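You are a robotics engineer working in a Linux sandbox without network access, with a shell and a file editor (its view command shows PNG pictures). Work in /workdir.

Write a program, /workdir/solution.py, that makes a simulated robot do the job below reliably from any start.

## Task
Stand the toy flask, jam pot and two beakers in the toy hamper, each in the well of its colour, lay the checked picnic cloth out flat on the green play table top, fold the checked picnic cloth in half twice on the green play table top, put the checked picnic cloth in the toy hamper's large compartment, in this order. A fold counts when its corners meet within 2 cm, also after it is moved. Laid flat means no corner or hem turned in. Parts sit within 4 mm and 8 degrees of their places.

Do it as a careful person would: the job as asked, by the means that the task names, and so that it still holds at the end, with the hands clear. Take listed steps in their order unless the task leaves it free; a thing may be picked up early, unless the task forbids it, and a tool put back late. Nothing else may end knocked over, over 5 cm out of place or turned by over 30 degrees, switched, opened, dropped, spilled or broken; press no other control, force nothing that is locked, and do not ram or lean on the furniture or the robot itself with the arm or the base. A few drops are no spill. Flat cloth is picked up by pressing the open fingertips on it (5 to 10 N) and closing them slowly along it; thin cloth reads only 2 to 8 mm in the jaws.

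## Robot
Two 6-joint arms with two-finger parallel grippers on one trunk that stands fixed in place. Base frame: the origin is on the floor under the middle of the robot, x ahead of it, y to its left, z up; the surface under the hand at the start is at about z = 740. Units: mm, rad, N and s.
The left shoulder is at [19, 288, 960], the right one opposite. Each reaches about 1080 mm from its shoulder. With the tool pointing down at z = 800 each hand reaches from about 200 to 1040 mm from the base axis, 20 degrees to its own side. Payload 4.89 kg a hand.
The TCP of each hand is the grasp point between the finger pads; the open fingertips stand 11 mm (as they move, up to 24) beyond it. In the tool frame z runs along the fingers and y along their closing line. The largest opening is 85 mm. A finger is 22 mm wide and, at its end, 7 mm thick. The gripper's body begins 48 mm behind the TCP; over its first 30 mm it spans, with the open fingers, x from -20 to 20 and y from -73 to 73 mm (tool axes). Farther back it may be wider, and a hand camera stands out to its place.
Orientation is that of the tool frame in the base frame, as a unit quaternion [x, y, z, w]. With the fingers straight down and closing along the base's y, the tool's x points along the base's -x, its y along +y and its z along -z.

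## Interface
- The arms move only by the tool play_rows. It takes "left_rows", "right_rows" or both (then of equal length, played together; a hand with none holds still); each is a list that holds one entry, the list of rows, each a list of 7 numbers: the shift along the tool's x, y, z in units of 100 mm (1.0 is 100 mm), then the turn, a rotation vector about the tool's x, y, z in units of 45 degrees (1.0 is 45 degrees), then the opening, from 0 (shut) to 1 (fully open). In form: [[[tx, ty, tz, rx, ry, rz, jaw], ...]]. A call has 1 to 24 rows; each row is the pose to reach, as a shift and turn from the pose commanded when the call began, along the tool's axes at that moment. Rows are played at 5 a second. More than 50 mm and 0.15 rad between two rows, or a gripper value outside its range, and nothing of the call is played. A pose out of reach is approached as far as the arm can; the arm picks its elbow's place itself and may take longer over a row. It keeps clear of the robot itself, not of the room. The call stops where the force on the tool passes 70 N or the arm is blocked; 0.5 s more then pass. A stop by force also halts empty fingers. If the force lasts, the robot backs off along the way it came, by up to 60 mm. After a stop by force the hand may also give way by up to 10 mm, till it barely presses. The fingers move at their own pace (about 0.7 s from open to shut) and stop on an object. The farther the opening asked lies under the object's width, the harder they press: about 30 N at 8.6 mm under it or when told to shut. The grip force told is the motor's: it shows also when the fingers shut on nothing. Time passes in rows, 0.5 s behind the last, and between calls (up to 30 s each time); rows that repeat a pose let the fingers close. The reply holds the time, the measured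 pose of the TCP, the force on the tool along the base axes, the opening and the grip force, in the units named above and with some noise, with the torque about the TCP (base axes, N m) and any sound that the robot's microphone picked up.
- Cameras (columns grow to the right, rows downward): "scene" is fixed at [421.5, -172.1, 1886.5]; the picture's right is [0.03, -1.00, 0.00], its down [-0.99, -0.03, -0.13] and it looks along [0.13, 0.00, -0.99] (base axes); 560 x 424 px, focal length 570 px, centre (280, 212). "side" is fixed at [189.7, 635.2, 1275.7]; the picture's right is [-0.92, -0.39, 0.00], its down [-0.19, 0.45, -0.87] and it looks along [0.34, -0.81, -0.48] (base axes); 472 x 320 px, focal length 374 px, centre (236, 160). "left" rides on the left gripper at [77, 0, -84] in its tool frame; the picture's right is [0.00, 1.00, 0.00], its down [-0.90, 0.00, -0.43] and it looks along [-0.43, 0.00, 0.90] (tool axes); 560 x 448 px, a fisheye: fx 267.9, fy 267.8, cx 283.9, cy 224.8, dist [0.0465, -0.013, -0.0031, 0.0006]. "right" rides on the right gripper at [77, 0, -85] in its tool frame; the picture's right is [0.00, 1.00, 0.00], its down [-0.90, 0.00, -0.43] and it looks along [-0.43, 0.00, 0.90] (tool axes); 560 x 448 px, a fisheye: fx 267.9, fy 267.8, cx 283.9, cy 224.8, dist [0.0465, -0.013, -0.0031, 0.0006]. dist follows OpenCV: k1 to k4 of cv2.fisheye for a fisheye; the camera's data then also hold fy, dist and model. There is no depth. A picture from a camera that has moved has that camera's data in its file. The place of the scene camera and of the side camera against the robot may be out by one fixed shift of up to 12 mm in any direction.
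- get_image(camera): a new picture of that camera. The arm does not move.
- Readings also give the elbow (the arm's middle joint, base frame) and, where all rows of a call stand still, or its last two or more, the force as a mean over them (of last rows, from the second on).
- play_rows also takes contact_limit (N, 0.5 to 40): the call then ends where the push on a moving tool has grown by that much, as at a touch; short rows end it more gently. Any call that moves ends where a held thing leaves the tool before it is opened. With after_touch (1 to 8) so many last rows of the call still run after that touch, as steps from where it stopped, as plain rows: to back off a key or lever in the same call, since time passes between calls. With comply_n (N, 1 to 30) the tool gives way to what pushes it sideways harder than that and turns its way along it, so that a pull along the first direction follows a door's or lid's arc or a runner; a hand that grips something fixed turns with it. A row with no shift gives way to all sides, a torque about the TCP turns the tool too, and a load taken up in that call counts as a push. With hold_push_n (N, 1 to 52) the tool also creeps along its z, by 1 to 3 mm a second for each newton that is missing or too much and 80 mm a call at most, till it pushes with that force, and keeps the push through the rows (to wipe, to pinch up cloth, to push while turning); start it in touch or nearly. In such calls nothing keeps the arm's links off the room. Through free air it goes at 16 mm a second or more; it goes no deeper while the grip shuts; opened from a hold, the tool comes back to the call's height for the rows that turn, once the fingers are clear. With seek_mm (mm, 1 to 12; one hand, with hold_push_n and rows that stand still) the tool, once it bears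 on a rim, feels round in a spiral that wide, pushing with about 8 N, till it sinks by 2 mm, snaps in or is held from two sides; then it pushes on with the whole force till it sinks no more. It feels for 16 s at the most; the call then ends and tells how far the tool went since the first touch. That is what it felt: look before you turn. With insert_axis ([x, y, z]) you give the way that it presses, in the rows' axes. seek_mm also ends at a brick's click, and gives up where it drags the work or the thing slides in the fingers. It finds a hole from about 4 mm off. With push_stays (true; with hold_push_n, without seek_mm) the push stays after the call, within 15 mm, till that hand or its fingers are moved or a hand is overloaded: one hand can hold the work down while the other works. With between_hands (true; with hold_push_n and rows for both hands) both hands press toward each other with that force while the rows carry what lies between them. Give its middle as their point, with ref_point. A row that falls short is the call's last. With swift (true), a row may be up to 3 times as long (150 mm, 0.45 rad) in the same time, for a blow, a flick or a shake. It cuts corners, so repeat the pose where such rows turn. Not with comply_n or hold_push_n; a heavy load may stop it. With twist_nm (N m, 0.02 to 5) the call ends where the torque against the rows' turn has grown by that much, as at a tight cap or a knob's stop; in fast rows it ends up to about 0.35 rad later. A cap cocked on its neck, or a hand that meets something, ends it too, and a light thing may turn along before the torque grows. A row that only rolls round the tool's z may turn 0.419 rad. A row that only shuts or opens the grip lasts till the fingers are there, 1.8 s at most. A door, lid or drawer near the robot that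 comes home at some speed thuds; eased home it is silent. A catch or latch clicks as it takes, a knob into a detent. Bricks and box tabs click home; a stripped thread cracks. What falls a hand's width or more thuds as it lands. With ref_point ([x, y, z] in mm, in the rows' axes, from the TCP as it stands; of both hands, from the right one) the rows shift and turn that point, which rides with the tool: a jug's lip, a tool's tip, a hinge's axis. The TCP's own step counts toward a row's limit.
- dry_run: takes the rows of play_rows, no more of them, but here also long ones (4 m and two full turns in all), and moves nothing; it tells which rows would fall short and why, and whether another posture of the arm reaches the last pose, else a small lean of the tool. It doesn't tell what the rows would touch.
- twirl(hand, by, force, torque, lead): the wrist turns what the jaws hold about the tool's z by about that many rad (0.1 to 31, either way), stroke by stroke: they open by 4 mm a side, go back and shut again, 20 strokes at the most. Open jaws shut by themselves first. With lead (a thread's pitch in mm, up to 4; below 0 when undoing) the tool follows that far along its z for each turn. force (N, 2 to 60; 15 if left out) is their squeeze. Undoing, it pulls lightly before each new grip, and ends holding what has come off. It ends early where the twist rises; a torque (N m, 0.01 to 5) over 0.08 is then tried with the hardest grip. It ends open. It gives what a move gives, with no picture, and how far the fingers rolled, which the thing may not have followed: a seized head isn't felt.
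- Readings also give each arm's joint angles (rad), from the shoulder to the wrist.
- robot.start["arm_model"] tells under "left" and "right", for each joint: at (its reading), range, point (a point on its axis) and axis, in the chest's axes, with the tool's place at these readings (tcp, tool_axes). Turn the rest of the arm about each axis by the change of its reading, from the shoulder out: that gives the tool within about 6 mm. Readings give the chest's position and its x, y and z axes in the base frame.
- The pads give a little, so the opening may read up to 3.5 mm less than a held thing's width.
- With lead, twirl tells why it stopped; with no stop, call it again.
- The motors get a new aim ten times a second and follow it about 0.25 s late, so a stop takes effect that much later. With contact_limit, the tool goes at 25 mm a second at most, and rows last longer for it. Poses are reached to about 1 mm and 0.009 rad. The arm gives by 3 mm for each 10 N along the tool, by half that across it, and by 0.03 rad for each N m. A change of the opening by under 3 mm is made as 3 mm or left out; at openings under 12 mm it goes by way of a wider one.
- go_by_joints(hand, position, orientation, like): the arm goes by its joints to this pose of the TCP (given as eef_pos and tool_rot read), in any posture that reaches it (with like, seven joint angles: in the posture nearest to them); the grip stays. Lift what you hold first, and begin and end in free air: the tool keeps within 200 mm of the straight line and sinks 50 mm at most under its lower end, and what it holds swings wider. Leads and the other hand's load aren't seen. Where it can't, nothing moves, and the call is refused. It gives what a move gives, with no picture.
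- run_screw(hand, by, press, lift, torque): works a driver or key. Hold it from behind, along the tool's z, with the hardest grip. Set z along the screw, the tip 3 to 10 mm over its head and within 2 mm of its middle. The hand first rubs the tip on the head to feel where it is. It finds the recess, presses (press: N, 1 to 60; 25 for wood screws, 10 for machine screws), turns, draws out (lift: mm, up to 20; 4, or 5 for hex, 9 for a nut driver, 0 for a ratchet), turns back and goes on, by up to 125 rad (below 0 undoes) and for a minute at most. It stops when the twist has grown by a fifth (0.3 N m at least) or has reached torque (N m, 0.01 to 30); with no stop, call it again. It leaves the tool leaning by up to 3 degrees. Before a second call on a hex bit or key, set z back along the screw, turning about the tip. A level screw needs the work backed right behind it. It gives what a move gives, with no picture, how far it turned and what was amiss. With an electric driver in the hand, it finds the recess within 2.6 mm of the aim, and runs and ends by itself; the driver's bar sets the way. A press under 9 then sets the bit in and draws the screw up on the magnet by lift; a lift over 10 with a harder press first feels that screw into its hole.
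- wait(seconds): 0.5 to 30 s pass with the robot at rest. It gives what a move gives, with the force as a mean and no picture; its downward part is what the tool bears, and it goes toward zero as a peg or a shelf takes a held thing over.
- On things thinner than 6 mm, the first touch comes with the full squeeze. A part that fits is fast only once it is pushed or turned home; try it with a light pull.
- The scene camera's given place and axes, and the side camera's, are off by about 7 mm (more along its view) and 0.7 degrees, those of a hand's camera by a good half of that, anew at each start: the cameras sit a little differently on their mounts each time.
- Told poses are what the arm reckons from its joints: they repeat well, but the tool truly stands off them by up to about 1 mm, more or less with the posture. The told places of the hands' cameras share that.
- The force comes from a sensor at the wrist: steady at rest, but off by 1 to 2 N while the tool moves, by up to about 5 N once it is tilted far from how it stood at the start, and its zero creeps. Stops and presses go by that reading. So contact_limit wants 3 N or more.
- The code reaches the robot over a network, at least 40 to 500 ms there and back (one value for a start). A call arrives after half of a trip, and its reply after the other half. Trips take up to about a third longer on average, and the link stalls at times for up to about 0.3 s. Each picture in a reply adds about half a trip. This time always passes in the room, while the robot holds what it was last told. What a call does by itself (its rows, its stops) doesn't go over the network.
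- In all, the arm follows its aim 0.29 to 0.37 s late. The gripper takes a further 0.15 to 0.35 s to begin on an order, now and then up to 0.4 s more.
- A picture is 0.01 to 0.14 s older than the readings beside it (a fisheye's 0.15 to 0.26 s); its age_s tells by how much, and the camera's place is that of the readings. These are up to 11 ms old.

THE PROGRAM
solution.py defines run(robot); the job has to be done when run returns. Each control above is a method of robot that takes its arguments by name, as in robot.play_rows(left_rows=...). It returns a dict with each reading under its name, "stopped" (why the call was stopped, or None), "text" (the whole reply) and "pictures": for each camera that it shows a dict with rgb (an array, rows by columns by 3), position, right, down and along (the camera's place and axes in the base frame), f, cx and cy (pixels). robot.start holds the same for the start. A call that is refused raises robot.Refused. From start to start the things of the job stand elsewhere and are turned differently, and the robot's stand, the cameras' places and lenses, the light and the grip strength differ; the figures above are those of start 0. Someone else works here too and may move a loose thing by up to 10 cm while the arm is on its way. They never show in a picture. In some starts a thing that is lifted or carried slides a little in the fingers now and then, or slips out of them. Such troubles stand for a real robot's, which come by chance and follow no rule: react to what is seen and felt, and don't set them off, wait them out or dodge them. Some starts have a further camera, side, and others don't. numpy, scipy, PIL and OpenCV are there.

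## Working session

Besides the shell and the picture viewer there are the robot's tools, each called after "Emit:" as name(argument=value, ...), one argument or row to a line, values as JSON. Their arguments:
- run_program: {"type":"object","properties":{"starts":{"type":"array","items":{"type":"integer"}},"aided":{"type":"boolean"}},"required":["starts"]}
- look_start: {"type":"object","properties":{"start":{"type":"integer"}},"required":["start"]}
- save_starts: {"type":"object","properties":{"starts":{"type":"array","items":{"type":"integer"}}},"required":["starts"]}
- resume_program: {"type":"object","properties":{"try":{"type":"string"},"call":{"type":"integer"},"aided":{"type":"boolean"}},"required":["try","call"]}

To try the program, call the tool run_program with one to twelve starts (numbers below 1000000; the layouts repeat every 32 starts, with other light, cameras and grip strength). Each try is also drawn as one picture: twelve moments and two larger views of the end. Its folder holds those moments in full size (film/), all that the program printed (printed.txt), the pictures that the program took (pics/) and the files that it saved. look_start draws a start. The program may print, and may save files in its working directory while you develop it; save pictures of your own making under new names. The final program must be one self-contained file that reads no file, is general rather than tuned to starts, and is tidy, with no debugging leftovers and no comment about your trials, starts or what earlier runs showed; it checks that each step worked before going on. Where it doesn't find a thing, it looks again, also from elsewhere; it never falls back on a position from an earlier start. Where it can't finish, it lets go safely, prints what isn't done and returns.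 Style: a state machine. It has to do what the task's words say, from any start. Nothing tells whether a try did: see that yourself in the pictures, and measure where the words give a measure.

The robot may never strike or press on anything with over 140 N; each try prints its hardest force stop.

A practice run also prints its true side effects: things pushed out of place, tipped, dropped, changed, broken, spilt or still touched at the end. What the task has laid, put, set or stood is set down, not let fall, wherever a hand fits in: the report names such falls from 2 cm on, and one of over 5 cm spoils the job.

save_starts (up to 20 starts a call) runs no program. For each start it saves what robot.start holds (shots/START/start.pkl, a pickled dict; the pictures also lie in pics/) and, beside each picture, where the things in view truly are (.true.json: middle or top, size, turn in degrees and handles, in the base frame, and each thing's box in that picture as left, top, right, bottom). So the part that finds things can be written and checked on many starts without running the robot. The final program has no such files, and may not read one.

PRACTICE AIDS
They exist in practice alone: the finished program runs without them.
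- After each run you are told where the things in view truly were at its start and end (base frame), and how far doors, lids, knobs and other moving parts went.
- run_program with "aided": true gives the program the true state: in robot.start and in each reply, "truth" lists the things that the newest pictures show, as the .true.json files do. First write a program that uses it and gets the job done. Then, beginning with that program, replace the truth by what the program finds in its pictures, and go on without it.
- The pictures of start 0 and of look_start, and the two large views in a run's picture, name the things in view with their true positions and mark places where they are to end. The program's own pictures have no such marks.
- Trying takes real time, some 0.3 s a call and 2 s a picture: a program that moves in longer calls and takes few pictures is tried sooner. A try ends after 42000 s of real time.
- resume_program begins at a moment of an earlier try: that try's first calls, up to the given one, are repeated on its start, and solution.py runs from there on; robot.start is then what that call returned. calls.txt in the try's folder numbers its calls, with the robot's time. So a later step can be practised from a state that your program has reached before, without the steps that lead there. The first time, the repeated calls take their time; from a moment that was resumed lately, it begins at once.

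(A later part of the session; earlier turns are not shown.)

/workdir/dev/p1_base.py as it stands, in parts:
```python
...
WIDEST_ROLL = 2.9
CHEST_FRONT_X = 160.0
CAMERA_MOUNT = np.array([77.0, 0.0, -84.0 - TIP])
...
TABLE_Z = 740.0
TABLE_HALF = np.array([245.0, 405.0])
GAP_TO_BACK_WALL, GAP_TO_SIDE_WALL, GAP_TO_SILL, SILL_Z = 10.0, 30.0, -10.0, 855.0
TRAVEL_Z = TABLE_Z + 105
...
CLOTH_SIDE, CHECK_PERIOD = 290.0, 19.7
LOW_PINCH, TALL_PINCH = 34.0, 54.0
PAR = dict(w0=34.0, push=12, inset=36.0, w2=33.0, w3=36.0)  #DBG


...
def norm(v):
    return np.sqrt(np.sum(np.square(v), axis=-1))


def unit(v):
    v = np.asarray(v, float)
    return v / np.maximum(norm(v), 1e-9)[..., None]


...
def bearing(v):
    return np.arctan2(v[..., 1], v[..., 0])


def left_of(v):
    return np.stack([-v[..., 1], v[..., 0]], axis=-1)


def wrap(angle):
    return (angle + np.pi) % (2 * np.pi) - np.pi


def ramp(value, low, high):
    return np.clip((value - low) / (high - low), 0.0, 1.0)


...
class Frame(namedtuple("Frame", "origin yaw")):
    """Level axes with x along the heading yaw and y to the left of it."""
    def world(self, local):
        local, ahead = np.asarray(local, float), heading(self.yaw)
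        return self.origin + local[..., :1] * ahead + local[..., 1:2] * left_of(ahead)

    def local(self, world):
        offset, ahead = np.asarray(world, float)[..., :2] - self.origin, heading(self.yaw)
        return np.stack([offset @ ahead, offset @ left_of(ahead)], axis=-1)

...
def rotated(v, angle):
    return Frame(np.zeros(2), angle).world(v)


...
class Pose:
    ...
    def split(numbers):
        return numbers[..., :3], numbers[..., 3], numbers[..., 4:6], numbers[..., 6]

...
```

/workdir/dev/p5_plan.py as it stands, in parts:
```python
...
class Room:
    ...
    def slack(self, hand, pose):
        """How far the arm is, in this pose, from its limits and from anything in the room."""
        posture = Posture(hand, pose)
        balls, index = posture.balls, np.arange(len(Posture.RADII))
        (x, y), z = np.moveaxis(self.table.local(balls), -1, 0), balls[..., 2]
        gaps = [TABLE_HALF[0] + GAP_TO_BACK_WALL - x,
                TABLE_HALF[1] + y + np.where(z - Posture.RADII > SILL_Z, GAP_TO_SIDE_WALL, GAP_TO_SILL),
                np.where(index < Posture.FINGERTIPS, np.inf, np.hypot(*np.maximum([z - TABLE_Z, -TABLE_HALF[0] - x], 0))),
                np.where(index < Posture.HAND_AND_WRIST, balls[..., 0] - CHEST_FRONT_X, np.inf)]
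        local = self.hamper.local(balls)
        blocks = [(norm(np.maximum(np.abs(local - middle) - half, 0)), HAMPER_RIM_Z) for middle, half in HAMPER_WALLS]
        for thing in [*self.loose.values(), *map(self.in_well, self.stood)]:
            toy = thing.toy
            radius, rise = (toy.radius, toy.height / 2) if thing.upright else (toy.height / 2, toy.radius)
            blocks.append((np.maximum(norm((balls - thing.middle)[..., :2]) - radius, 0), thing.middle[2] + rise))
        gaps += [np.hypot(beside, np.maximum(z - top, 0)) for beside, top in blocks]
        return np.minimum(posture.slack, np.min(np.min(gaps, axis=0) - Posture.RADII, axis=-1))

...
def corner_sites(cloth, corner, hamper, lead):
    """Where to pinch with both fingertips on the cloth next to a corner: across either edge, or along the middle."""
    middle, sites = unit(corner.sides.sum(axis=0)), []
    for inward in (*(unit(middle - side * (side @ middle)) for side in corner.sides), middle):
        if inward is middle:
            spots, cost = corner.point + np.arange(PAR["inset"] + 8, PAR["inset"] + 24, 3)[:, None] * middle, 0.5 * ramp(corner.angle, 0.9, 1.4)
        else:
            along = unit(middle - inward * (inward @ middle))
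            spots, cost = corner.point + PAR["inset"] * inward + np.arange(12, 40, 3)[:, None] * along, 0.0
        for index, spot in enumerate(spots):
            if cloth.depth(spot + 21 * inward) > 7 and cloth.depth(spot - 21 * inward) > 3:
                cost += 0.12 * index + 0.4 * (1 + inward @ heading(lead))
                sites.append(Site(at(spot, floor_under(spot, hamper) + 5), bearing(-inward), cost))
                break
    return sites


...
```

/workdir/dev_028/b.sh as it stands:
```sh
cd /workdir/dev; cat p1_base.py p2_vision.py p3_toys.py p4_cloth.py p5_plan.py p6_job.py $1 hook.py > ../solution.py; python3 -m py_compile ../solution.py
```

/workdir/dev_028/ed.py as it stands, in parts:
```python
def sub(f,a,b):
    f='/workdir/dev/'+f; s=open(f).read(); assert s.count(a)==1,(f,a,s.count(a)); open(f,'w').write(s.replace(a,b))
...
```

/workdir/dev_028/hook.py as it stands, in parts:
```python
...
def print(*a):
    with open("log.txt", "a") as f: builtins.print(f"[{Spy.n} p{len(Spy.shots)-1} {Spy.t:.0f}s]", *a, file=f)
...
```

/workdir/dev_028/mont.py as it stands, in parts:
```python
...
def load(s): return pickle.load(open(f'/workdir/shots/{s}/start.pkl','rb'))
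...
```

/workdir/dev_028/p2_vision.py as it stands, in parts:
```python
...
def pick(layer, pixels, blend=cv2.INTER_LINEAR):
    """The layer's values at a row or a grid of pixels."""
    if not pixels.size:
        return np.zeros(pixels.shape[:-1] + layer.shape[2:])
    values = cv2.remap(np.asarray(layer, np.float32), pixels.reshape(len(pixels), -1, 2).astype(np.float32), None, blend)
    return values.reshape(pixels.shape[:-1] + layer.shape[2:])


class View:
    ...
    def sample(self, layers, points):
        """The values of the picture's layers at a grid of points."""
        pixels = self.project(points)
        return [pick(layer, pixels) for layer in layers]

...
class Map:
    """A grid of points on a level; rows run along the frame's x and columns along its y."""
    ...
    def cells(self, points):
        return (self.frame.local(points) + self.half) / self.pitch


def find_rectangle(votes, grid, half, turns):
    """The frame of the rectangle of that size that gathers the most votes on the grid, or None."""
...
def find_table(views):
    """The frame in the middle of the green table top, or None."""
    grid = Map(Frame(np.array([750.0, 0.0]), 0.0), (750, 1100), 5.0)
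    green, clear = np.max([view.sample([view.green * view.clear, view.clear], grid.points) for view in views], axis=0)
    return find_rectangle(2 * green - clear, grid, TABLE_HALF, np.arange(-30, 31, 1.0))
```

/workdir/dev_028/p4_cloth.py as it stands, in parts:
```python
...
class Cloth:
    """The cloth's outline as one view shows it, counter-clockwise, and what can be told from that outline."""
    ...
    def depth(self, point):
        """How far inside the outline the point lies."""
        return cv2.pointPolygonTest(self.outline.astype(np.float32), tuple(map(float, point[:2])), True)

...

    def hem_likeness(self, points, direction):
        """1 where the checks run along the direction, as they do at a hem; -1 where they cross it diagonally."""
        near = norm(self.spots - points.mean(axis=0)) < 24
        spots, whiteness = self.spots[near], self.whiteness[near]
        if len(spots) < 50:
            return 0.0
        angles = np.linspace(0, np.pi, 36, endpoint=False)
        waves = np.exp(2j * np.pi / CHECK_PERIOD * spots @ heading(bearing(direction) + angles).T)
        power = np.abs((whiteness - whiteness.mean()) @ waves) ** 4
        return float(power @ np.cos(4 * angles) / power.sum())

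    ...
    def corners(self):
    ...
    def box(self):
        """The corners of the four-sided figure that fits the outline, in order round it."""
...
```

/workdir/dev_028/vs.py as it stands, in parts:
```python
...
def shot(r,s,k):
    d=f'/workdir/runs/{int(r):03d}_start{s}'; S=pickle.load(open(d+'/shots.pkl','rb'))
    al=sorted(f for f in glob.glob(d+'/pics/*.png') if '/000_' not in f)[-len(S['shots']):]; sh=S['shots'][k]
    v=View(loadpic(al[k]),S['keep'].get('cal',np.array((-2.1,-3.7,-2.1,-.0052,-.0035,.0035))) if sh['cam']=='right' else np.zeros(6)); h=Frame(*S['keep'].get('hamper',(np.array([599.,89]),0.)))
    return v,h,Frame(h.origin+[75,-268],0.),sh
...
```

```bash
cd /workdir; grep -n "def pinch" -A62 dev_017/p6_job.py | cut -c1-170; grep -n "^CORNER_HOLD" -B3 -A45 dev_017/p5_plan.py | cut -c1-170
```

```text
328:    def pinch(self, grips, push=6):
329-        """Presses the open fingertips on the cloth and shuts them slowly, so that a ridge rises between them."""
330-        arms, poses = self.arms, {hand: grip.pose for hand, grip in grips.items()}
331-        self.reach_cloth(poses)
332-        for extra in (0, 8):
333-            opening = max(pose.opening for pose in poses.values()) + extra
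334-            if extra:
335-                arms.move(*({hand: pose.but(opening=opening).shifted(rise * UP) for hand, pose in poses.items()}
336-                            for rise in (10, 10, 0)))
337-            openings = [opening] * 4 + list(np.arange(opening - 6, 11, -6)) + [0.0] * 3
338-            now = arms.poses(poses)
339-            arms.move(*({hand: now[hand].but(opening=jaw) for hand in now} for jaw in openings), hold_push_n=push + extra / 4)
340-            W = [arms.width(hand) for hand in poses]  #DBG
341-            self.ease_off(poses)
342-            print("pinched", W, [(hand[0], arms.width(hand), round(arms.pose(hand).tip[2] - 740, 1), round(float(norm(poses[hand].lean)), 1), round(grips[hand].cost, 
343-            poses = {hand: pose for hand, pose in poses.items() if hand not in self.holding()}
344-            if not poses:
345-                return
346-        raise Trouble("the pinch missed the cloth")
347-
348-    def ease_off(self, hands):
349-        """Takes the fingertips just off the table, where they can finish shutting on the ridge."""
350-        with suppress(Trouble):
351-            self.arms.move({hand: pose.shifted(4 * UP) for hand, pose in self.arms.poses(hands).items()}, step=2, hold=2)
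352-
353-    def carry(self, stations, step, **options):
354-        self.arms.move(*stations, step=step, hold=1, **options)
355-        if len(self.holding()) < len(stations[0]):
356-            raise Trouble("the cloth has slipped out of the jaws")
357-
358-    def open_out(self, outward, stroke):
359-        """Opens the jaws while they press on the cloth, which spreads the ridge; the hands give way outward."""
360-        poses, openings = self.arms.poses(outward), np.array([13, 13, 13, 13, 13, 20, 27, 34, 41, 48, 48])
361-        stations = [{hand: pose.but(opening=jaw).shifted(at(stroke * jaw / openings[-1] * heading(outward[hand]), 0))
362-                     for hand, pose in poses.items()} for jaw in openings]
363-        self.arms.move(stations[0], hold=1)
364-        self.arms.move(*stations[1:], hold_push_n=5)
365-        print("opened", [(round(self.arms.pose(h).tip[2] - 740, 1), self.arms.readings[h + "_contact_force"][2]) for h in outward])  #DBG
366-        self.lift(outward, 40, openings[-1])
367-
368-    def lay(self, plan):
369-        self.lead = plan.goal.yaw
370-        self.arms.move(*plan.lay[:-1], step=30)
371-        self.arms.move(plan.lay[-1], step=8)
372-        SNAP(self, "laid")  #DBG
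373-        outward = {hand: grip.outward + plan.swing for hand, grip in plan.grips.items()}
374-        self.tried = [np.array([plan.lay[-1][hand].tip[:2] + 60 * heading(way) for hand, way in outward.items()])]
375-        self.cloth_place = plan.goal.world((-CLOTH_SIDE / 2, 0))
376-        self.pulled = []
377-        self.open_out(outward, CORNER_HOLD.stroke)
378-
379-    def lay_by_one_hand(self, hand):
380-        pose = self.arms.pose(hand)
381-        outward = min(pose.yaw + np.array([-0.5, 0.5]) * np.pi, key=lambda angle: abs(wrap(angle - self.lead)))
382-        start = Frame(pose.tip[:2] + 30 * heading(self.lead), self.lead)
383-        plan = self.room.plan_on_table([{hand: Grip(pose, outward, 0.0)}], start, CORNER_HOLD)
384-        if plan is None:
385-            raise Trouble("there is no room to lay the cloth")
386-        self.carry(plan.carry, 38)
387-        self.lay(plan)
388-
389-    def put_cloth_down(self):
390-        """Sets held cloth straight down if it is still low; else one hand lets go of it and the other lays it."""
214-INSET = 35.0
215-HANDY_PLACE = np.array([620.0, -100.0])
216-LANDING = [(30, 38), (-10, 30), (0, 6)]
217:CORNER_HOLD = Hold([(410, 380), *LANDING], 27, [(20, 0), (-260, 100), (-390, 0), (-260, -100)], [(-45, 0)], 2.0)
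218-PACK_HOLD = Hold([(120, 168), (120, 104), (84, 78), (36, 40), (0, 7)], 0)
219-
220-
221-def hem_hold(span, widen, surer_side):
222-    """Both hands on one edge. Unless they are a side's length apart, some cloth lies beyond the less sure corner."""
223-    skew = np.arccos(min(CLOTH_SIDE / span, 1.0))
224-    beyond = 0.8 * (CLOTH_SIDE * (np.cos(skew) + np.sin(skew)) - span)
225-    left, right = (span / 2 + (beyond if way * surer_side < 0 else 0.0) for way in (1, -1))
226-    front, back = 30, 30 - CLOTH_SIDE * np.cos(skew)
227-    footprint = np.array([(front, -span / 2), (front, span / 2), (back, left), (back, -right)])
228-    return Hold([(310, 290), (300, 245), (160, 125), *LANDING], 27, footprint, side_middles(footprint), widen=widen)
229-
230-
231-def fold_hold(width):
232-    footprint = np.array([(5, -width / 2), (5, width / 2), (-CLOTH_SIDE / 2, width / 2), (-CLOTH_SIDE / 2, -width / 2)])
233-    next_grips = side_middles(footprint)[::2] if width > 0.75 * CLOTH_SIDE else footprint[:2] - (30, 0)
234-    return Hold([(200, 150), (200, 124), (140, 98), (60, 48), (0, 5)], 0, footprint, next_grips)
235-
236-
237-def corner_sites(cloth, corner, hamper, lead):
238-    """Where to pinch with both fingertips on the cloth next to a corner: across either edge, or along the middle."""
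239-    middle, sites = unit(corner.sides.sum(axis=0)), []
240-    for inward in (*(unit(middle - side * (side @ middle)) for side in corner.sides), middle):
241-        if inward is middle:
242-            spots, cost = corner.point + np.arange(INSET + 8, INSET + 24, 3)[:, None] * middle, 0.5 * ramp(corner.angle, 0.9, 1.4)
243-        else:
244-            along = unit(middle - inward * (inward @ middle))
245-            spots, cost = corner.point + INSET * inward + np.arange(12, 40, 3)[:, None] * along, 0.0
246-        for index, spot in enumerate(spots):
247-            if cloth.depth(spot + 26 * inward) > 7 and cloth.depth(spot - 22 * inward) > 2:
248-                cost += 0.12 * index + 0.4 * (1 + inward @ heading(lead))
249-                sites.append(Site(at(spot, floor_under(spot, hamper) + 5), bearing(-inward), cost))
250-                break
251-    return sites
```

```bash
cd /workdir; cat dev/lc.sh dev/ld.py dev/crop.py; for s in $(ls -d runs/017_start* | sed 's/.*start//'); do echo -n "$s: "; grep -E "SEE|== (FOLD_ONCE|SMOOTH)|CHOSE" runs/017_start$s/log.txt | awk '/FOLD_ONCE/{printf "FOLD@%s ", $3; exit} /CHOSE/{printf "L "} /SMOOTH/{printf "s"} /SEE/{for(i=1;i<=NF;i++) if($i=="open") printf "%s ", $(i+1)}'; echo; done; cut -c1-210 runs/032_start30/log.txt | tail -32
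```

```text
python3 /workdir/dev/lg.py "$@" -w 220 | grep -v -e ' laid ' -e ' taut ' -e 'moved?' -e ' opened ' -e 'shaken' | sed -E 's/SEE ([-0-9]+,[-0-9]+,[-0-9]+ ){4}/SEE /; s/ True \[/ [/; s/ of \[.*//; s/ merit [-0-9.]+//; s/pinched (\[[^]]*\]) \[\(.(.)., ([0-9.]+), [^)]*\)(, \(.(.)., ([0-9.]+), [^)]*\))?\]/pin \1 \3 \6/; s/\. +/ /g; s/ share/ sh/; s/; the commanded.*//; s/stretched/str/; s/\[\([-0-9.]+, [-0-9.]+\), \([-0-9.]+, [-0-9.]+\)\]$//' | awk '{ if ($3=="CHOSE"||$3=="pin"||$3=="str"||$3=="pulled") { $1="";$2=""; printf " |%s", $0 } else printf "\n%s", $0 }'; echo
# loaders for saved runs
from vs import *
np.set_printoptions(precision=1,suppress=True,linewidth=200,legacy="1.25")
def toolpose(s,v,cam='right'):
    st=pickle.load(open(f'/workdir/shots/{s}/start.pkl','rb')); p=st['pictures'][cam]
    ax=lambda p:np.column_stack([p[n] for n in('right','down','along')])
    R0=Rotation.from_quat(st[cam+'_tool_rot']).as_matrix(); M=R0.T@ax(p); m=R0.T@(np.array(p['position'])-st[cam+'_eef_pos'])
    R=ax(v.picture)@M.T; return v.picture['position']-R@m,R
TN=('toy flask','toy beaker','toy jam pot')
# python3 crop.py ncols scale x0 y0 x1 y1 run:start:idx,...
import os; os.system('rm -f /workdir/dev/m.png')
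import sys,glob,cv2
from mont import mont
nc=int(sys.argv[1]); sc=float(sys.argv[2]); x0,y0,x1,y1=map(int,sys.argv[3:7]); ims=[]
for a in sys.argv[7:]:
    r,s,ks=a.split(':')
    al=sorted(f for f in glob.glob(f'/workdir/runs/{int(r):03d}_start{s}/pics/*.png') if '/000_' not in f)
    for k in [k for k in ks.split(',') if not k.isdigit() or int(k)<len(al)]:
        im=cv2.imread(al[int(k)])[y0:y1,x0:x1,::-1].copy(); cv2.putText(im,f'{s}:p{k}',(3,14),0,.5,(255,255,0),2); ims.append(im)
mont(ims,nc,'/workdir/dev/m.png',sc)
0: 0.23 L 0.45 L 0.76 L 0.92 ss0.98 FOLD@256s] 
1: 0.26 L 0.45 L 0.77 ss0.79 s0.81 L 0.95 ss0.97 s0.97 L 0.9 ss0.92 s0.95 
12: 0.23 L 0.35 L 0.44 L 0.55 L 0.88 ss0.9 s0.9 L 0.86 ss0.86 s0.89 
15: 0.3 L 0.29 L 0.46 L 0.74 L 0.92 ss0.96 FOLD@274s] 
2: 0.2 L 0.58 L 0.73 L 0.91 ss0.89 s0.91 L 0.89 ss0.89 L 0.94 ss0.94 
20: 0.19 L 0.35 L 0.48 L 0.93 ss0.96 L 0.95 FOLD@289s] 
3: 0.22 L 0.54 L 0.51 L 0.5 L 0.5 L 0.37 L 0.62 L 0.89 ss0.9 
30: 0.22 L 0.37 L 0.53 L 0.98 FOLD@236s] 
4: 0.23 L 0.35 L 0.47 L 0.97 ss0.97 L 0.88 ss0.87 s0.89 
5: 0.21 L 0.29 L 0.51 L 0.63 L 0.9 ss0.9 s0.97 L 0.95 ss0.96 FOLD@445s] 
8: 0.22 L 0.4 L 0.35 L 0.45 L 0.48 L 0.87 ss0.92 s0.96 s0.95 FOLD@431s] 
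9: 0.25 L 0.41 L 0.61 L 0.96 FOLD@270s] 
[25 p8 303s] touch True
[27 p10 303s] around [44.4, 44.4] 705,-366,1 411,-363,-4 407,-365,-5 701,-364,2 open 0.52 top 8
[30 p12 306s] shut [2.0, 2.0] 689,-372,1 412,-353,-3 409,-360,5 678,-373,1 open 0.47 top 23
[33 p14 310s] up [2.0, 2.0] 689,-373,1 555,-349,128 555,-358,135 677,-373,1 open 0.28 top 135
[36 p16 315s] down [2.0, 2.0] 690,-373,1 697,-354,10 697,-363,18 681,-374,3 open 0.25 top 26
[40 p18 319s] free [12.8, 12.8] 689,-373,1 699,-356,12 700,-366,1 681,-374,3 open 0.26 top 26
[40 p18 319s] == PACK
[43 p19 328s] SEE 689,-373,1 699,-356,12 700,-366,1 681,-374,3 open 0.26 top 26 share 0.28 True [147. 153. 152. 156.] unev 7.4
[43 p19 328s] box [[555.0, -371.0], [701.0, -372.0], [707.0, -219.0], [555.0, -215.0]] off [-152.1    0.9] along 3.12
[43 p19 328s] slide 0.1 [('r', [477.0, -293.0, 742.0], '0 0 0 0 0 0 0 0 0 0 0')]
[47 p20 342s] force [([2.3, -1.0, 6.1], array([-0.6,  1. , -4.6]))]
[50 p21 348s] SEE 414,-216,0 405,-233,11 404,-223,-2 422,-214,2 open 0.26 top 22 share 0.28 True [151. 154. 154. 154.] unev 8.6
[50 p21 348s] box [[400.0, -216.0], [402.0, -367.0], [557.0, -368.0], [554.0, -214.0]] off [ 1.4 -1.7] along 0.01
[50 p21 348s] side [(0, '0 0 0 0 0 0 0 0 0 0 0 0 0 0'), (0, '0 0 0 0 0 0 0 0 0 0 0 0 0 0')]
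[53 p22 356s] touch True
[55 p24 356s] around [44.4, 44.0] 414,-216,0 405,-233,11 404,-223,-2 422,-214,2 open 0.26 top 22
[58 p26 358s] shut [4.4, 4.4] 413,-223,7 404,-228,5 403,-228,4 422,-220,10 open 0.26 top 24
[62 p28 366s] up [2.4, 2.4] 697,54,154 692,45,157 691,45,158 704,62,149 open 0.08 top 158
[65 p30 371s] down [3.6, 2.8] 569,55,27 559,50,21 560,51,22 580,56,29 open 0.25 top 31
[69 p32 375s] free [14.8, 14.8] 566,71,5 558,58,12 558,61,6 574,71,11 open 0.26 top 25
[69 p32 375s] == CHECK
[71 p33 379s] in well flask 1.3 0.86
[71 p33 379s] in well jam pot 1.3 0.87
[71 p33 379s] in well yellow beaker 1.8 0.72
[71 p33 379s] in well pink beaker 2.2 0.86
[71 p33 379s] hamper [[-0.6, -1.2], [-0.5, -1.2], [-0.9, -1.5], [-1.3, -1.8]]
[71 p33 379s] in well flask 0.2 0.86
[71 p33 379s] in well jam pot 0.2 0.87
[71 p33 379s] in well yellow beaker 0.6 0.72
[71 p33 379s] in well pink beaker 5.9 0.65
[71 p33 379s] END 566,71,5 558,58,12 558,61,6 574,71,11 open 0.26 top 25 share 0.26 [147. 152. 146. 149.] unev 9.9
[72 p33 382s] real 1590
```

```bash
cd /workdir; cat dev/vs.py dev/mont.py; for s in 2 12 4 1 3; do grep -E "SEE|CHOSE|pulled|trying" runs/017_start$s/log.txt | awk '/SEE/{for(i=1;i<=NF;i++) if($i=="open" && $(i+1)>0.8) printf "%s=%s ", $2, $(i+1)} /CHOSE/{printf "L "} /pulled/{printf "P "} /trying/{printf "T "}'; echo; done;  for s in $(ls -d runs/028_start* | sed 's/.*start//'); do echo -n "$s: "; grep -E "SEE|== (FOLD_ONCE)|CHOSE|pulled|trying" runs/028_start$s/log.txt | awk '/FOLD_ONCE/{printf "FOLD@%s ", $3; exit} /CHOSE/{printf "L "} /pulled/{printf "P "} /trying/{printf "T "} /SEE/{for(i=1;i<=NF;i++) if($i=="open") printf "%s=%s ",$2, $(i+1)}'; echo; done
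```

```text
# survey pictures with perception overlay: python3 vs.py ncols scale half run:start:idx,...
import sys,os; os.system('rm -f /workdir/dev/m.png')
from vc import *
def shot(r,s,k):
    d=f'/workdir/runs/{int(r):03d}_start{s}'; S=pickle.load(open(d+'/shots.pkl','rb'))
    al=sorted(f for f in glob.glob(d+'/pics/*.png') if '/000_' not in f)[-len(S['shots']):]; sh=S['shots'][k]
    v=View(loadpic(al[k]),S['keep'].get('cal',np.array((-2.1,-3.7,-2.1,-.0052,-.0035,.0035))) if sh['cam']=='right' else np.zeros(6)); h=Frame(*S['keep'].get('hamper',(np.array([599.,89]),0.)))
    return v,h,Frame(h.origin+[75,-268],0.),sh
def tcl(sh):
    t=[t for t in sh['truth'] or [] if t['name']=='checked picnic cloth']; return t[0] if t else {}
if __name__=='__main__':
    ims=[]
    for a in sys.argv[4:]:
        r,s,ks=a.split(':')
        for k in ks.split(','):
            v,h,table,sh=shot(r,s,int(k)); c=Cloth(v,table,h); t=tcl(sh)
            ims.append(draw(v,table,c,int(sys.argv[3]),t.get('own_corners'),f"{s}:p{k} {t.get('lies_open','')} a{c.share:.2f}"))
    mont(ims,int(sys.argv[1]),'/workdir/dev/m.png',float(sys.argv[2]))
import pickle,cv2,numpy as np,json
def load(s): return pickle.load(open(f'/workdir/shots/{s}/start.pkl','rb'))
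def mont(ims,nc,path,scale=1):
    h=max(i.shape[0] for i in ims);w=max(i.shape[1] for i in ims)
    nr=(len(ims)+nc-1)//nc
    o=np.zeros((nr*h,nc*w,3),np.uint8)
    for k,i in enumerate(ims):
        if i.ndim==2:i=np.dstack([i]*3)
        o[k//nc*h:k//nc*h+i.shape[0],k%nc*w:k%nc*w+i.shape[1]]=i
    if scale!=1:o=cv2.resize(o,None,fx=scale,fy=scale,interpolation=cv2.INTER_AREA if scale<1 else cv2.INTER_CUBIC)
    cv2.imwrite(path,o[...,::-1])
if __name__=='__main__':
    for b in (0,1):
        mont([load(s)['pictures']['scene']['rgb'] for s in range(b*10,b*10+9)],3,f'/workdir/dev/sc{b}.png')
    for s in range(20):
        d=load(s)
        print('==',s,d['left_eef_pos'],d['right_eef_pos'],d['chest position'],list(d['pictures']),d['pictures']['scene']['position'],d['pictures']['scene']['f'],d['pictures']['left']['f'])
        for t in json.load(open(f'/workdir/shots/{s}/pics/000_scene.true.json'))['things']:
            t.pop('box',None);t.pop('corners',None);print('  ',*t.values())
L L L p36=0.91 T p38=0.89 P p40=0.91 L p44=0.89 T p45=0.89 L p47=0.94 T p49=0.94 
L L L L p43=0.88 P p44=0.9 T p45=0.9 L p47=0.86 T p48=0.86 P p49=0.89 
L L L p45=0.97 T p46=0.97 L p50=0.88 P p52=0.87 P p54=0.89 
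L L P P p36=0.81 L p38=0.95 P p39=0.97 T p41=0.97 L p44=0.9 P p45=0.92 P p46=0.95 
L L L L L L L p57=0.89 P p58=0.9 
0: p26=0.23 L p30=0.4 L p35=0.44 L p40=0.46 L p45=0.7 
1: p25=0.26 L p29=0.54 L p33=0.46 L p38=0.64 L p43=0.96 FOLD@440s] 
12: p27=0.23 L p31=0.53 L p36=0.7 L p39=0.95 P p41=0.99 FOLD@315s] 
14: p25=0.27 L p29=0.37 L p33=0.49 L p37=0.72 L p40=0.82 P p42=0.83 T p43=0.83 P p45=0.84 L p48=0.75 P p49=0.75 P p50=0.77 P p51=0.78 T p52=0.78 
2: p25=0.2 L p29=0.44 L p34=0.62 L p39=0.83 P p41=0.85 P p42=0.88 T p43=0.88 L p45=0.85 P p47=0.87 P p49=0.88 
20: p27=0.19 L T p28=0.2 L p32=0.33 L p37=0.48 L p41=0.98 FOLD@324s] 
24: p25=0.21 L p29=0.38 L p34=0.46 L T p38=0.45 L T p43=0.58 p44=0.58 p45=0.58 p46=0.58 p47=0.58 T p48=0.58 p49=0.58 p50=0.58 p51=0.58 p52=0.58 T p53=0.58 p54=0.58 p55=0.58 p56=0.58 p57=0.58 T p58=0.58 p59=0.58 p60=0.58 p61=0.58 p62=0.58 T p63=0.58 p64=0.58 p65=0.58 p66=0.58 p67=0.58 T p68=0.58 p69=0.58 p70=0.58 p71=0.58 p72=0.58 T p73=0.58 p74=0.58 p75=0.58 p76=0.58 p77=0.58 T p78=0.58 p79=0.58 p80=0.58 p81=0.58 p82=0.58 T p83=0.58 p84=0.58 p85=0.58 p86=0.58 p87=0.58 T p88=0.58 p89=0.58 p90=0.58 p91=0.58 p92=0.58 T p93=0.58 p94=0.58 p95=0.58 p96=0.58 p97=0.58 T p98=0.58 p99=0.58 p100=0.58 p101=0.58 p102=0.58 T p103=0.58 p104=0.58 p105=0.58 p106=0.58 p107=0.58 T p108=0.58 p109=0.58 p110=0.58 p111=0.58 p112=0.58 T p113=0.58 p114=0.58 p115=0.58 p116=0.58 p117=0.58 T p118=0.58 p119=0.58 p120=0.58 p121=0.58 p122=0.58 T p123=0.58 p124=0.58 p125=0.58 p126=0.58 p127=0.58 T p128=0.58 p129=0.58 p130=0.58 p131=0.58 p132=0.58 T p133=0.58 p134=0.58 p135=0.58 p136=0.58 p137=0.58 T p138=0.58 p139=0.58 p140=0.58 p141=0.58 p142=0.58 T p143=0.58 p144=0.58 p145=0.58 p146=0.58 p147=0.58 T p148=0.58 p149=0.58 p150=0.58 p151=0.58 p152=0.58 T p153=0.58 p154=0.58 p155=0.58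 p156=0.58 p157=0.58 T p158=0.58 p159=0.58 p160=0.58 p161=0.58 p162=0.58 T p163=0.58 p164=0.58 p165=0.58 p166=0.58 p167=0.58 T p168=0.58 p169=0.58 p170=0.58 p171=0.58 p172=0.58 T 
3: p25=0.22 L p29=0.51 L p34=0.86 P p35=0.88 P p36=0.88 P p37=0.87 L p39=0.88 P p40=0.89 P p41=0.92 P p43=0.92 L p47=0.81 P p49=0.83 P p51=0.84 P p53=0.85 
4: p25=0.23 L p29=0.43 L p34=0.49 L T p39=0.28 L p43=0.4 L p48=0.47 
5: p25=0.21 L p29=0.41 L p34=0.48 L p38=0.83 L p41=0.86 T p42=0.86 P p43=0.88 L p46=0.82 
8: p25=0.22 L p29=0.48 L T p32=0.5 L p37=0.75 L p39=0.88 P p40=0.91 P p41=0.91 L T p43=0.61 
9: p25=0.25 L p29=0.36 L p33=0.41 L p38=0.63 L p42=0.94 P p43=0.95 P p44=0.97 P p45=0.97 
```

```bash
cd /workdir/dev; python3 vs.py 4 1.0 180 17:2:36,44,47 17:12:43,47,49 17:4:45,50,54 17:1:38,44 17:3:57
```

```text
(no output)
```

View /workdir/dev/m.png

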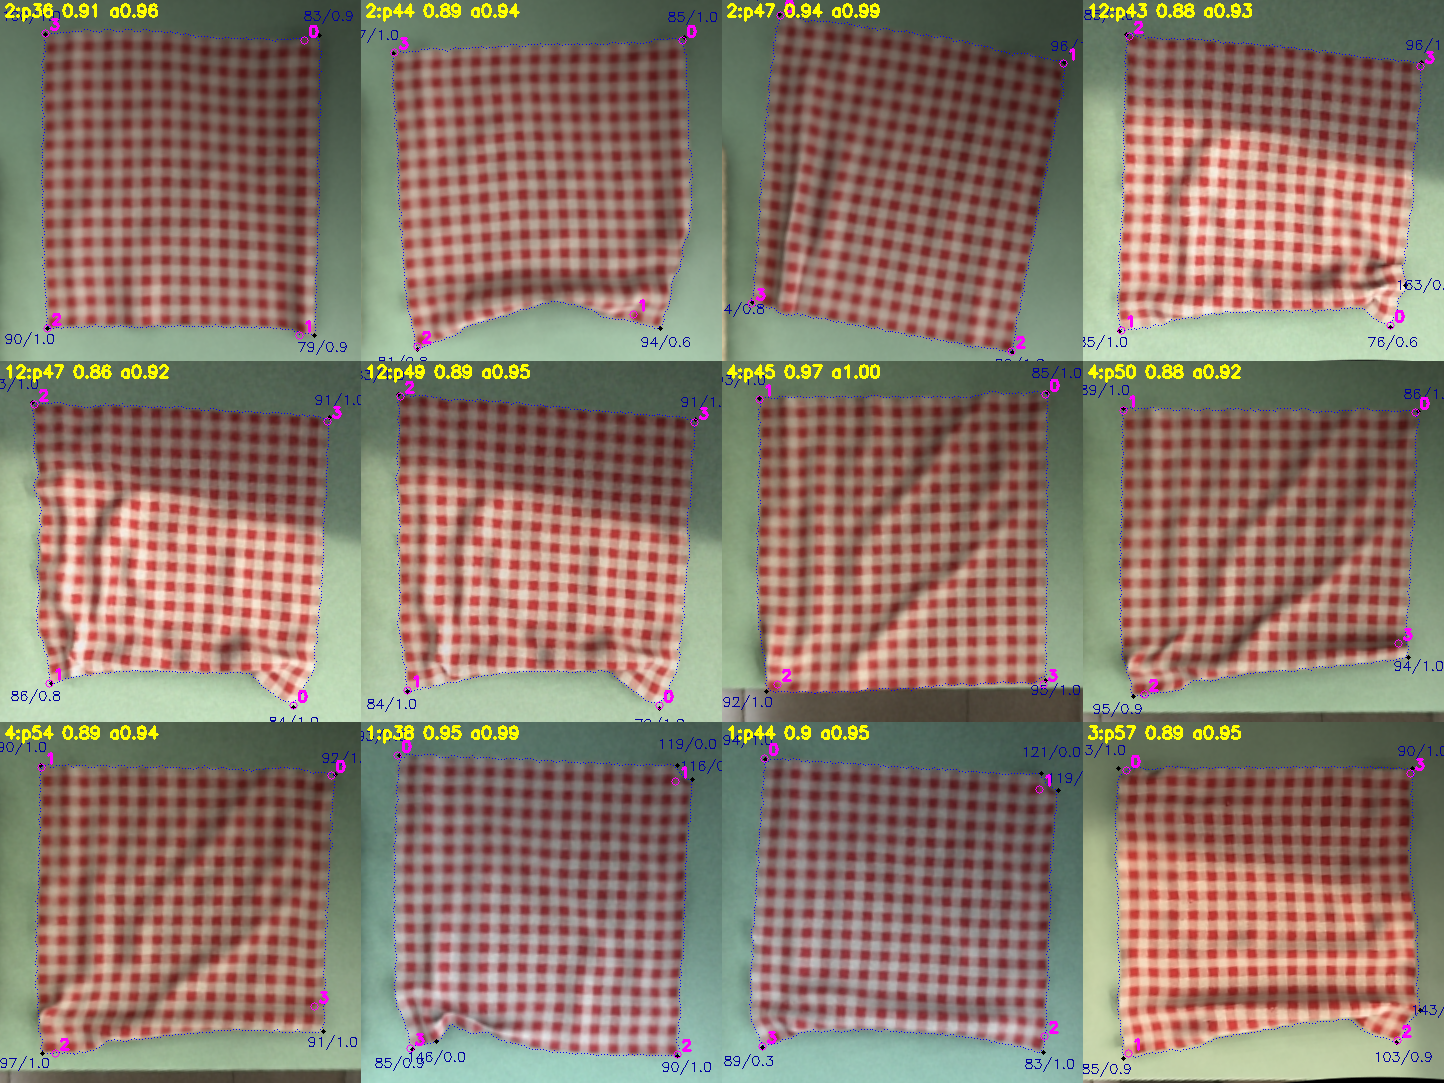

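```bash
cd /workdir/dev; python3 crop.py 3 0.9 0 0 560 448 32:30:9,15,17
```

```text
(no output)
```

View /workdir/dev/m.png

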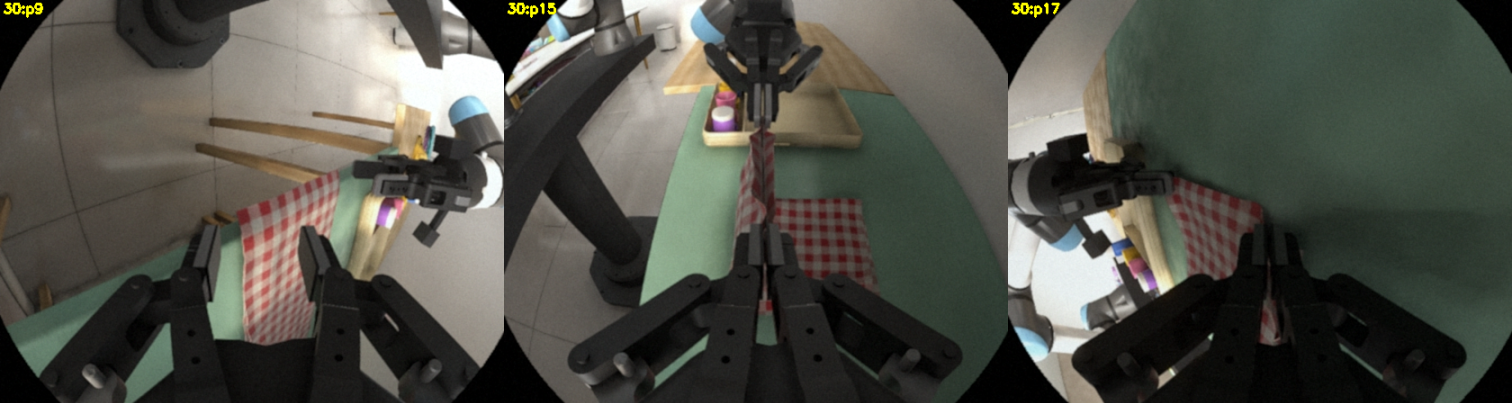

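```bash
cd /workdir/dev; rm -rf ../dev_032; mkdir ../dev_032; cp p*.py x10.py ../dev_032/; cat ed.py; cat > _e.py <<'EOF'
from ed import *
sub('p1_base.py','TABLE_HALF = np.array([245.0, 405.0])','TABLE_HALF = np.array([250.0, 410.0])')
sub('p1_base.py','= 10.0, 30.0, -10.0, 855.0','= 5.0, 25.0, -15.0, 855.0')
sub('p1_base.py','CHEST_FRONT_X = 160.0','CHEST_HALF = np.array([160.0, 520.0])')
sub('p1_base.py','''LOW_PINCH, TALL_PINCH = 34.0, 54.0
PAR = dict(w0=34.0, push=12, inset=36.0, w2=33.0, w3=36.0)  #DBG
''','''FOLD_PINCH, CORNER_PINCH, CORNER_INSET = 34.0, 46.0, 35.0
OVERHANG, GRIP_OFF_EDGE, SIDE_LEAN = 23.0, 18.0, 0.8
''')
sub('p5_plan.py','balls[..., 0] - CHEST_FRONT_X, np.inf)]','norm(np.maximum(np.abs(balls[..., :2]) - CHEST_HALF, 0)), np.inf)]')
sub('p5_plan.py','np.arange(PAR["inset"] + 8, PAR["inset"] + 24, 3)[:, None] * middle, 0.5 * ramp(corner.angle, 0.9, 1.4)','(CORNER_INSET + np.arange(8, 24, 3)[:, None]) * middle, 0.5 * ramp(corner.angle, 0.9, 1.4)')
sub('p5_plan.py','PAR["inset"] * inward','CORNER_INSET * inward')
sub('p5_plan.py','cloth.depth(spot + 21 * inward) > 7 and cloth.depth(spot - 21 * inward) > 3','cloth.depth(spot + 26 * inward) > 7 and cloth.depth(spot - 22 * inward) > 2')
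sub('p2_vision.py','''    return find_rectangle(2 * green - clear, grid, TABLE_HALF, np.arange(-30, 31, 1.0))
''','''    return find_rectangle(2 * green - clear, grid, TABLE_HALF, np.arange(-30, 31, 1.0))


def find_near_edge(view, table):
    """The table's frame, set so that its near edge is where the view shows it."""
    grid = Map(Frame(table.world((-TABLE_HALF[0], table.local(view.position)[1])), table.yaw), (18, 240), 1.0)
    green, clear = view.sample([view.green, view.clear], grid.points)
    crisp = np.flatnonzero((green[:5].max(axis=0) < 0.5) & (green[-5:].min(axis=0) > 0.5) & (clear.min(axis=0) > 0.5))
    if len(crisp) < 100 or np.ptp(crisp) < 200:
        return table
    edge = grid.world(np.column_stack([np.sum(1 - green[:, crisp], axis=0) - 0.5, crisp]))
    along, point = cv2.fitLine(edge.astype(np.float32), cv2.DIST_HUBER, 0, 0.01, 0.01).reshape(2, 2).astype(float)
    seen = Frame(point, table.yaw + wrap(2 * (bearing(along) - table.yaw) - np.pi) / 2)
    return Frame(seen.world((TABLE_HALF[0], -table.local(point)[1])), seen.yaw)
''')
sub('p4_cloth.py','''    def hem_likeness(self''','''    def slid(self, view, corners, expected):
        """How far two neighbouring corners have slid, going by the outline next to them; else the expected shift."""
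        middle, outline = corners.mean(axis=0), self.outline[::3]
        near = norm(outline - middle) < 125
        inward = left_of(unit(np.roll(outline, -2, axis=0) - np.roll(outline, 2, axis=0)))[near]
        green = cv2.GaussianBlur(view.sample([view.green], self.grid.points)[0], (0, 0), 1.5)
        shifts = Map(Frame(expected, 0.0), (30, 30), 1.5).points[..., :2].reshape(-1, 1, 2)
        best = (0.15, expected + 0 * corners)
        for swing in np.arange(-0.12, 0.121, 0.02):
            inner, outer = (pick(green, self.grid.cells(
                middle + shifts + rotated(outline[near] + way * inward - middle, swing))[..., ::-1]) for way in (2, -2))
            scores = np.mean(outer - inner, axis=1) - 0.3 * abs(swing)
            if scores.max() > best[0]:
                best = (scores.max(), middle + shifts[scores.argmax()] + rotated(corners - middle, swing) - corners)
        print("slid %.2f" % best[0], best[1].round(1).tolist())  #DBG
        return best[1]

    def hem_likeness(self''')
EOF
python3 _e.py; cat vc.py | head -12; cat > a14.py <<'EOF'
from ld import *
import re,time
for r in (17,28):
  for d in sorted(glob.glob(f'/workdir/runs/0{r}_start*')):
    s=d.split('start')[-1]; out=[]
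    ks=[int(re.search(r' p(\d+) ',l).group(1)) for l in open(d+'/log.txt') if ' SEE ' in l][1:6]
    st=json.load(open(f'/workdir/shots/{s}/pics/000_scene.true.json'))['things']
    for k in ks:
        v,h,table,sh=shot(r,s,k); t0=Frame(table.origin+(4,3),0.012); t=find_near_edge(v,t0)
        out.append('-' if t is t0 else '%.1f/%.1f'%(t.world((-250,0))[0]-h.origin[0]+175,np.degrees(t.yaw)))
    print(r,s,'hx %.1f'%h.origin[0],*out)
v,h,table,sh=shot(32,30,7); 
for k in range(4,9):
    v,h,table,sh=shot(32,30,k); c=Cloth(v,table,h); print(k,sh['cam'],c.seen and c.box.round().tolist())
EOF
sh b.sh; python3 a14.py
```

```text
def sub(f,a,b):
    f='/workdir/dev/'+f; s=open(f).read(); assert s.count(a)==1,(f,a,s.count(a)); open(f,'w').write(s.replace(a,b))
def cut(f,a,b,new):
    f='/workdir/dev/'+f; s=open(f).read(); assert s.count(a)==1,(f,a,s.count(a)); i=s.index(a); j=s.index(b,i+1) if b else len(s); open(f,'w').write(s[:i]+new+s[j:])
# view cloth perception: python3 vc.py ncols scale files...
import sys,glob,pickle,time,json
src=''.join(open('/workdir/dev/'+f).read() for f in ('p1_base.py','p2_vision.py','p3_toys.py','p4_cloth.py')); exec(src)
from geo import loadpic; from mont import mont
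def draw(view,table,c,half=230,tc=None,tag=''):
    g=Map(Frame(c.centre,0.),(half,half),1.,742)
    im=np.clip(view.sample([view.rgb],g.points)[0],0,255).astype(np.uint8)[::-1,::-1].copy()
    px=lambda p:tuple(int(round(v)) for v in (2*half-g.cells(p))[::-1])
    for p in c.outline[::3]: cv2.circle(im,px(p),0,(0,0,255),-1)
    for k in c.corners:
        cv2.circle(im,px(k.point),2,(0,0,0),-1)
        cv2.putText(im,'%d/%.1f'%(np.degrees(k.angle),k.sureness),px(k.point-unit(k.sides[0]+k.sides[1])*20+[0,30]),0,.45,(0,0,160),1)
17 0 hx 599.1 0.2/-0.1 - -0.2/-0.1 -0.3/-0.2 -0.4/-0.1
17 1 hx 750.2 -0.9/-0.4 - -0.9/-0.4 -0.8/-0.4 -0.6/-0.3
17 12 hx 700.6 0.8/-0.0 1.3/-0.0 0.7/0.1 - 1.0/0.0
17 15 hx 849.4 2.1/-0.0 4.1/0.7 3.0/-0.1 3.6/0.1 1.8/0.0
17 2 hx 499.6 - - - - -
17 20 hx 749.3 -0.5/-0.3 -0.3/-0.3 -1.4/-0.9 -0.7/-0.3 -0.6/-0.2
17 3 hx 650.4 1.2/-0.1 - - - 2.0/-0.1
17 30 hx 599.6 - -1.1/0.1 -2.2/-0.2 - -
17 4 hx 800.4 0.4/0.1 1.3/0.1 1.7/0.0 1.3/0.1 0.7/0.0
17 5 hx 750.7 1.1/0.0 1.4/0.0 2.5/0.0 1.9/0.0 2.4/0.0
17 8 hx 601.8 1.3/-0.2 1.1/-0.1 - 1.1/0.0 0.7/0.2
17 9 hx 700.1 -1.0/-0.3 -0.2/-0.4 0.1/-0.3 -0.7/-0.2 -1.3/-0.3
28 0 hx 599.2 -0.1/-0.0 -0.7/0.1 0.0/-0.0 -0.2/-0.0
28 1 hx 750.2 -1.0/-0.4 -0.4/-0.4 -0.8/-0.4 -0.9/-0.5 -0.6/-0.4
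28 12 hx 700.5 1.2/-0.0 1.1/0.1 - 1.3/-0.0 0.4/0.0
28 14 hx 649.2 -1.6/-0.0 -2.2/0.1 -1.9/0.2 -2.9/-0.0 -1.7/0.1
28 2 hx 499.4 - - - - -
28 20 hx 749.4 0.1/-0.2 -0.5/-0.3 0.4/-0.3 0.2/-0.5 -0.1/-0.3
28 24 hx 498.7 - -1.3/0.1 - - -
28 3 hx 650.3 2.0/-0.2 2.0/-0.2 1.8/-0.2 2.3/-0.2 2.0/-0.2
28 4 hx 800.6 0.8/0.2 0.8/0.1 0.7/0.1 0.9/0.2 0.6/0.0
28 5 hx 750.8 1.6/-0.1 1.5/-0.1 - 1.5/-0.2 2.1/-0.1
28 8 hx 601.8 1.3/-0.1 - 0.6/-0.0 - -
28 9 hx 700.1 -0.6/-0.3 -0.8/-0.3 -0.7/-0.4 -0.4/-0.4 -0.2/-0.3
4 scene False
5 right [[558.0, -454.0], [707.0, -454.0], [707.0, -158.0], [558.0, -154.0]]
6 right [[558.0, -281.0], [561.0, -455.0], [708.0, -452.0], [705.0, -278.0]]
7 right [[405.0, -366.0], [703.0, -366.0], [705.0, -219.0], [409.0, -217.0]]
8 right [[401.0, -370.0], [576.0, -376.0], [581.0, -229.0], [406.0, -223.0]]
```

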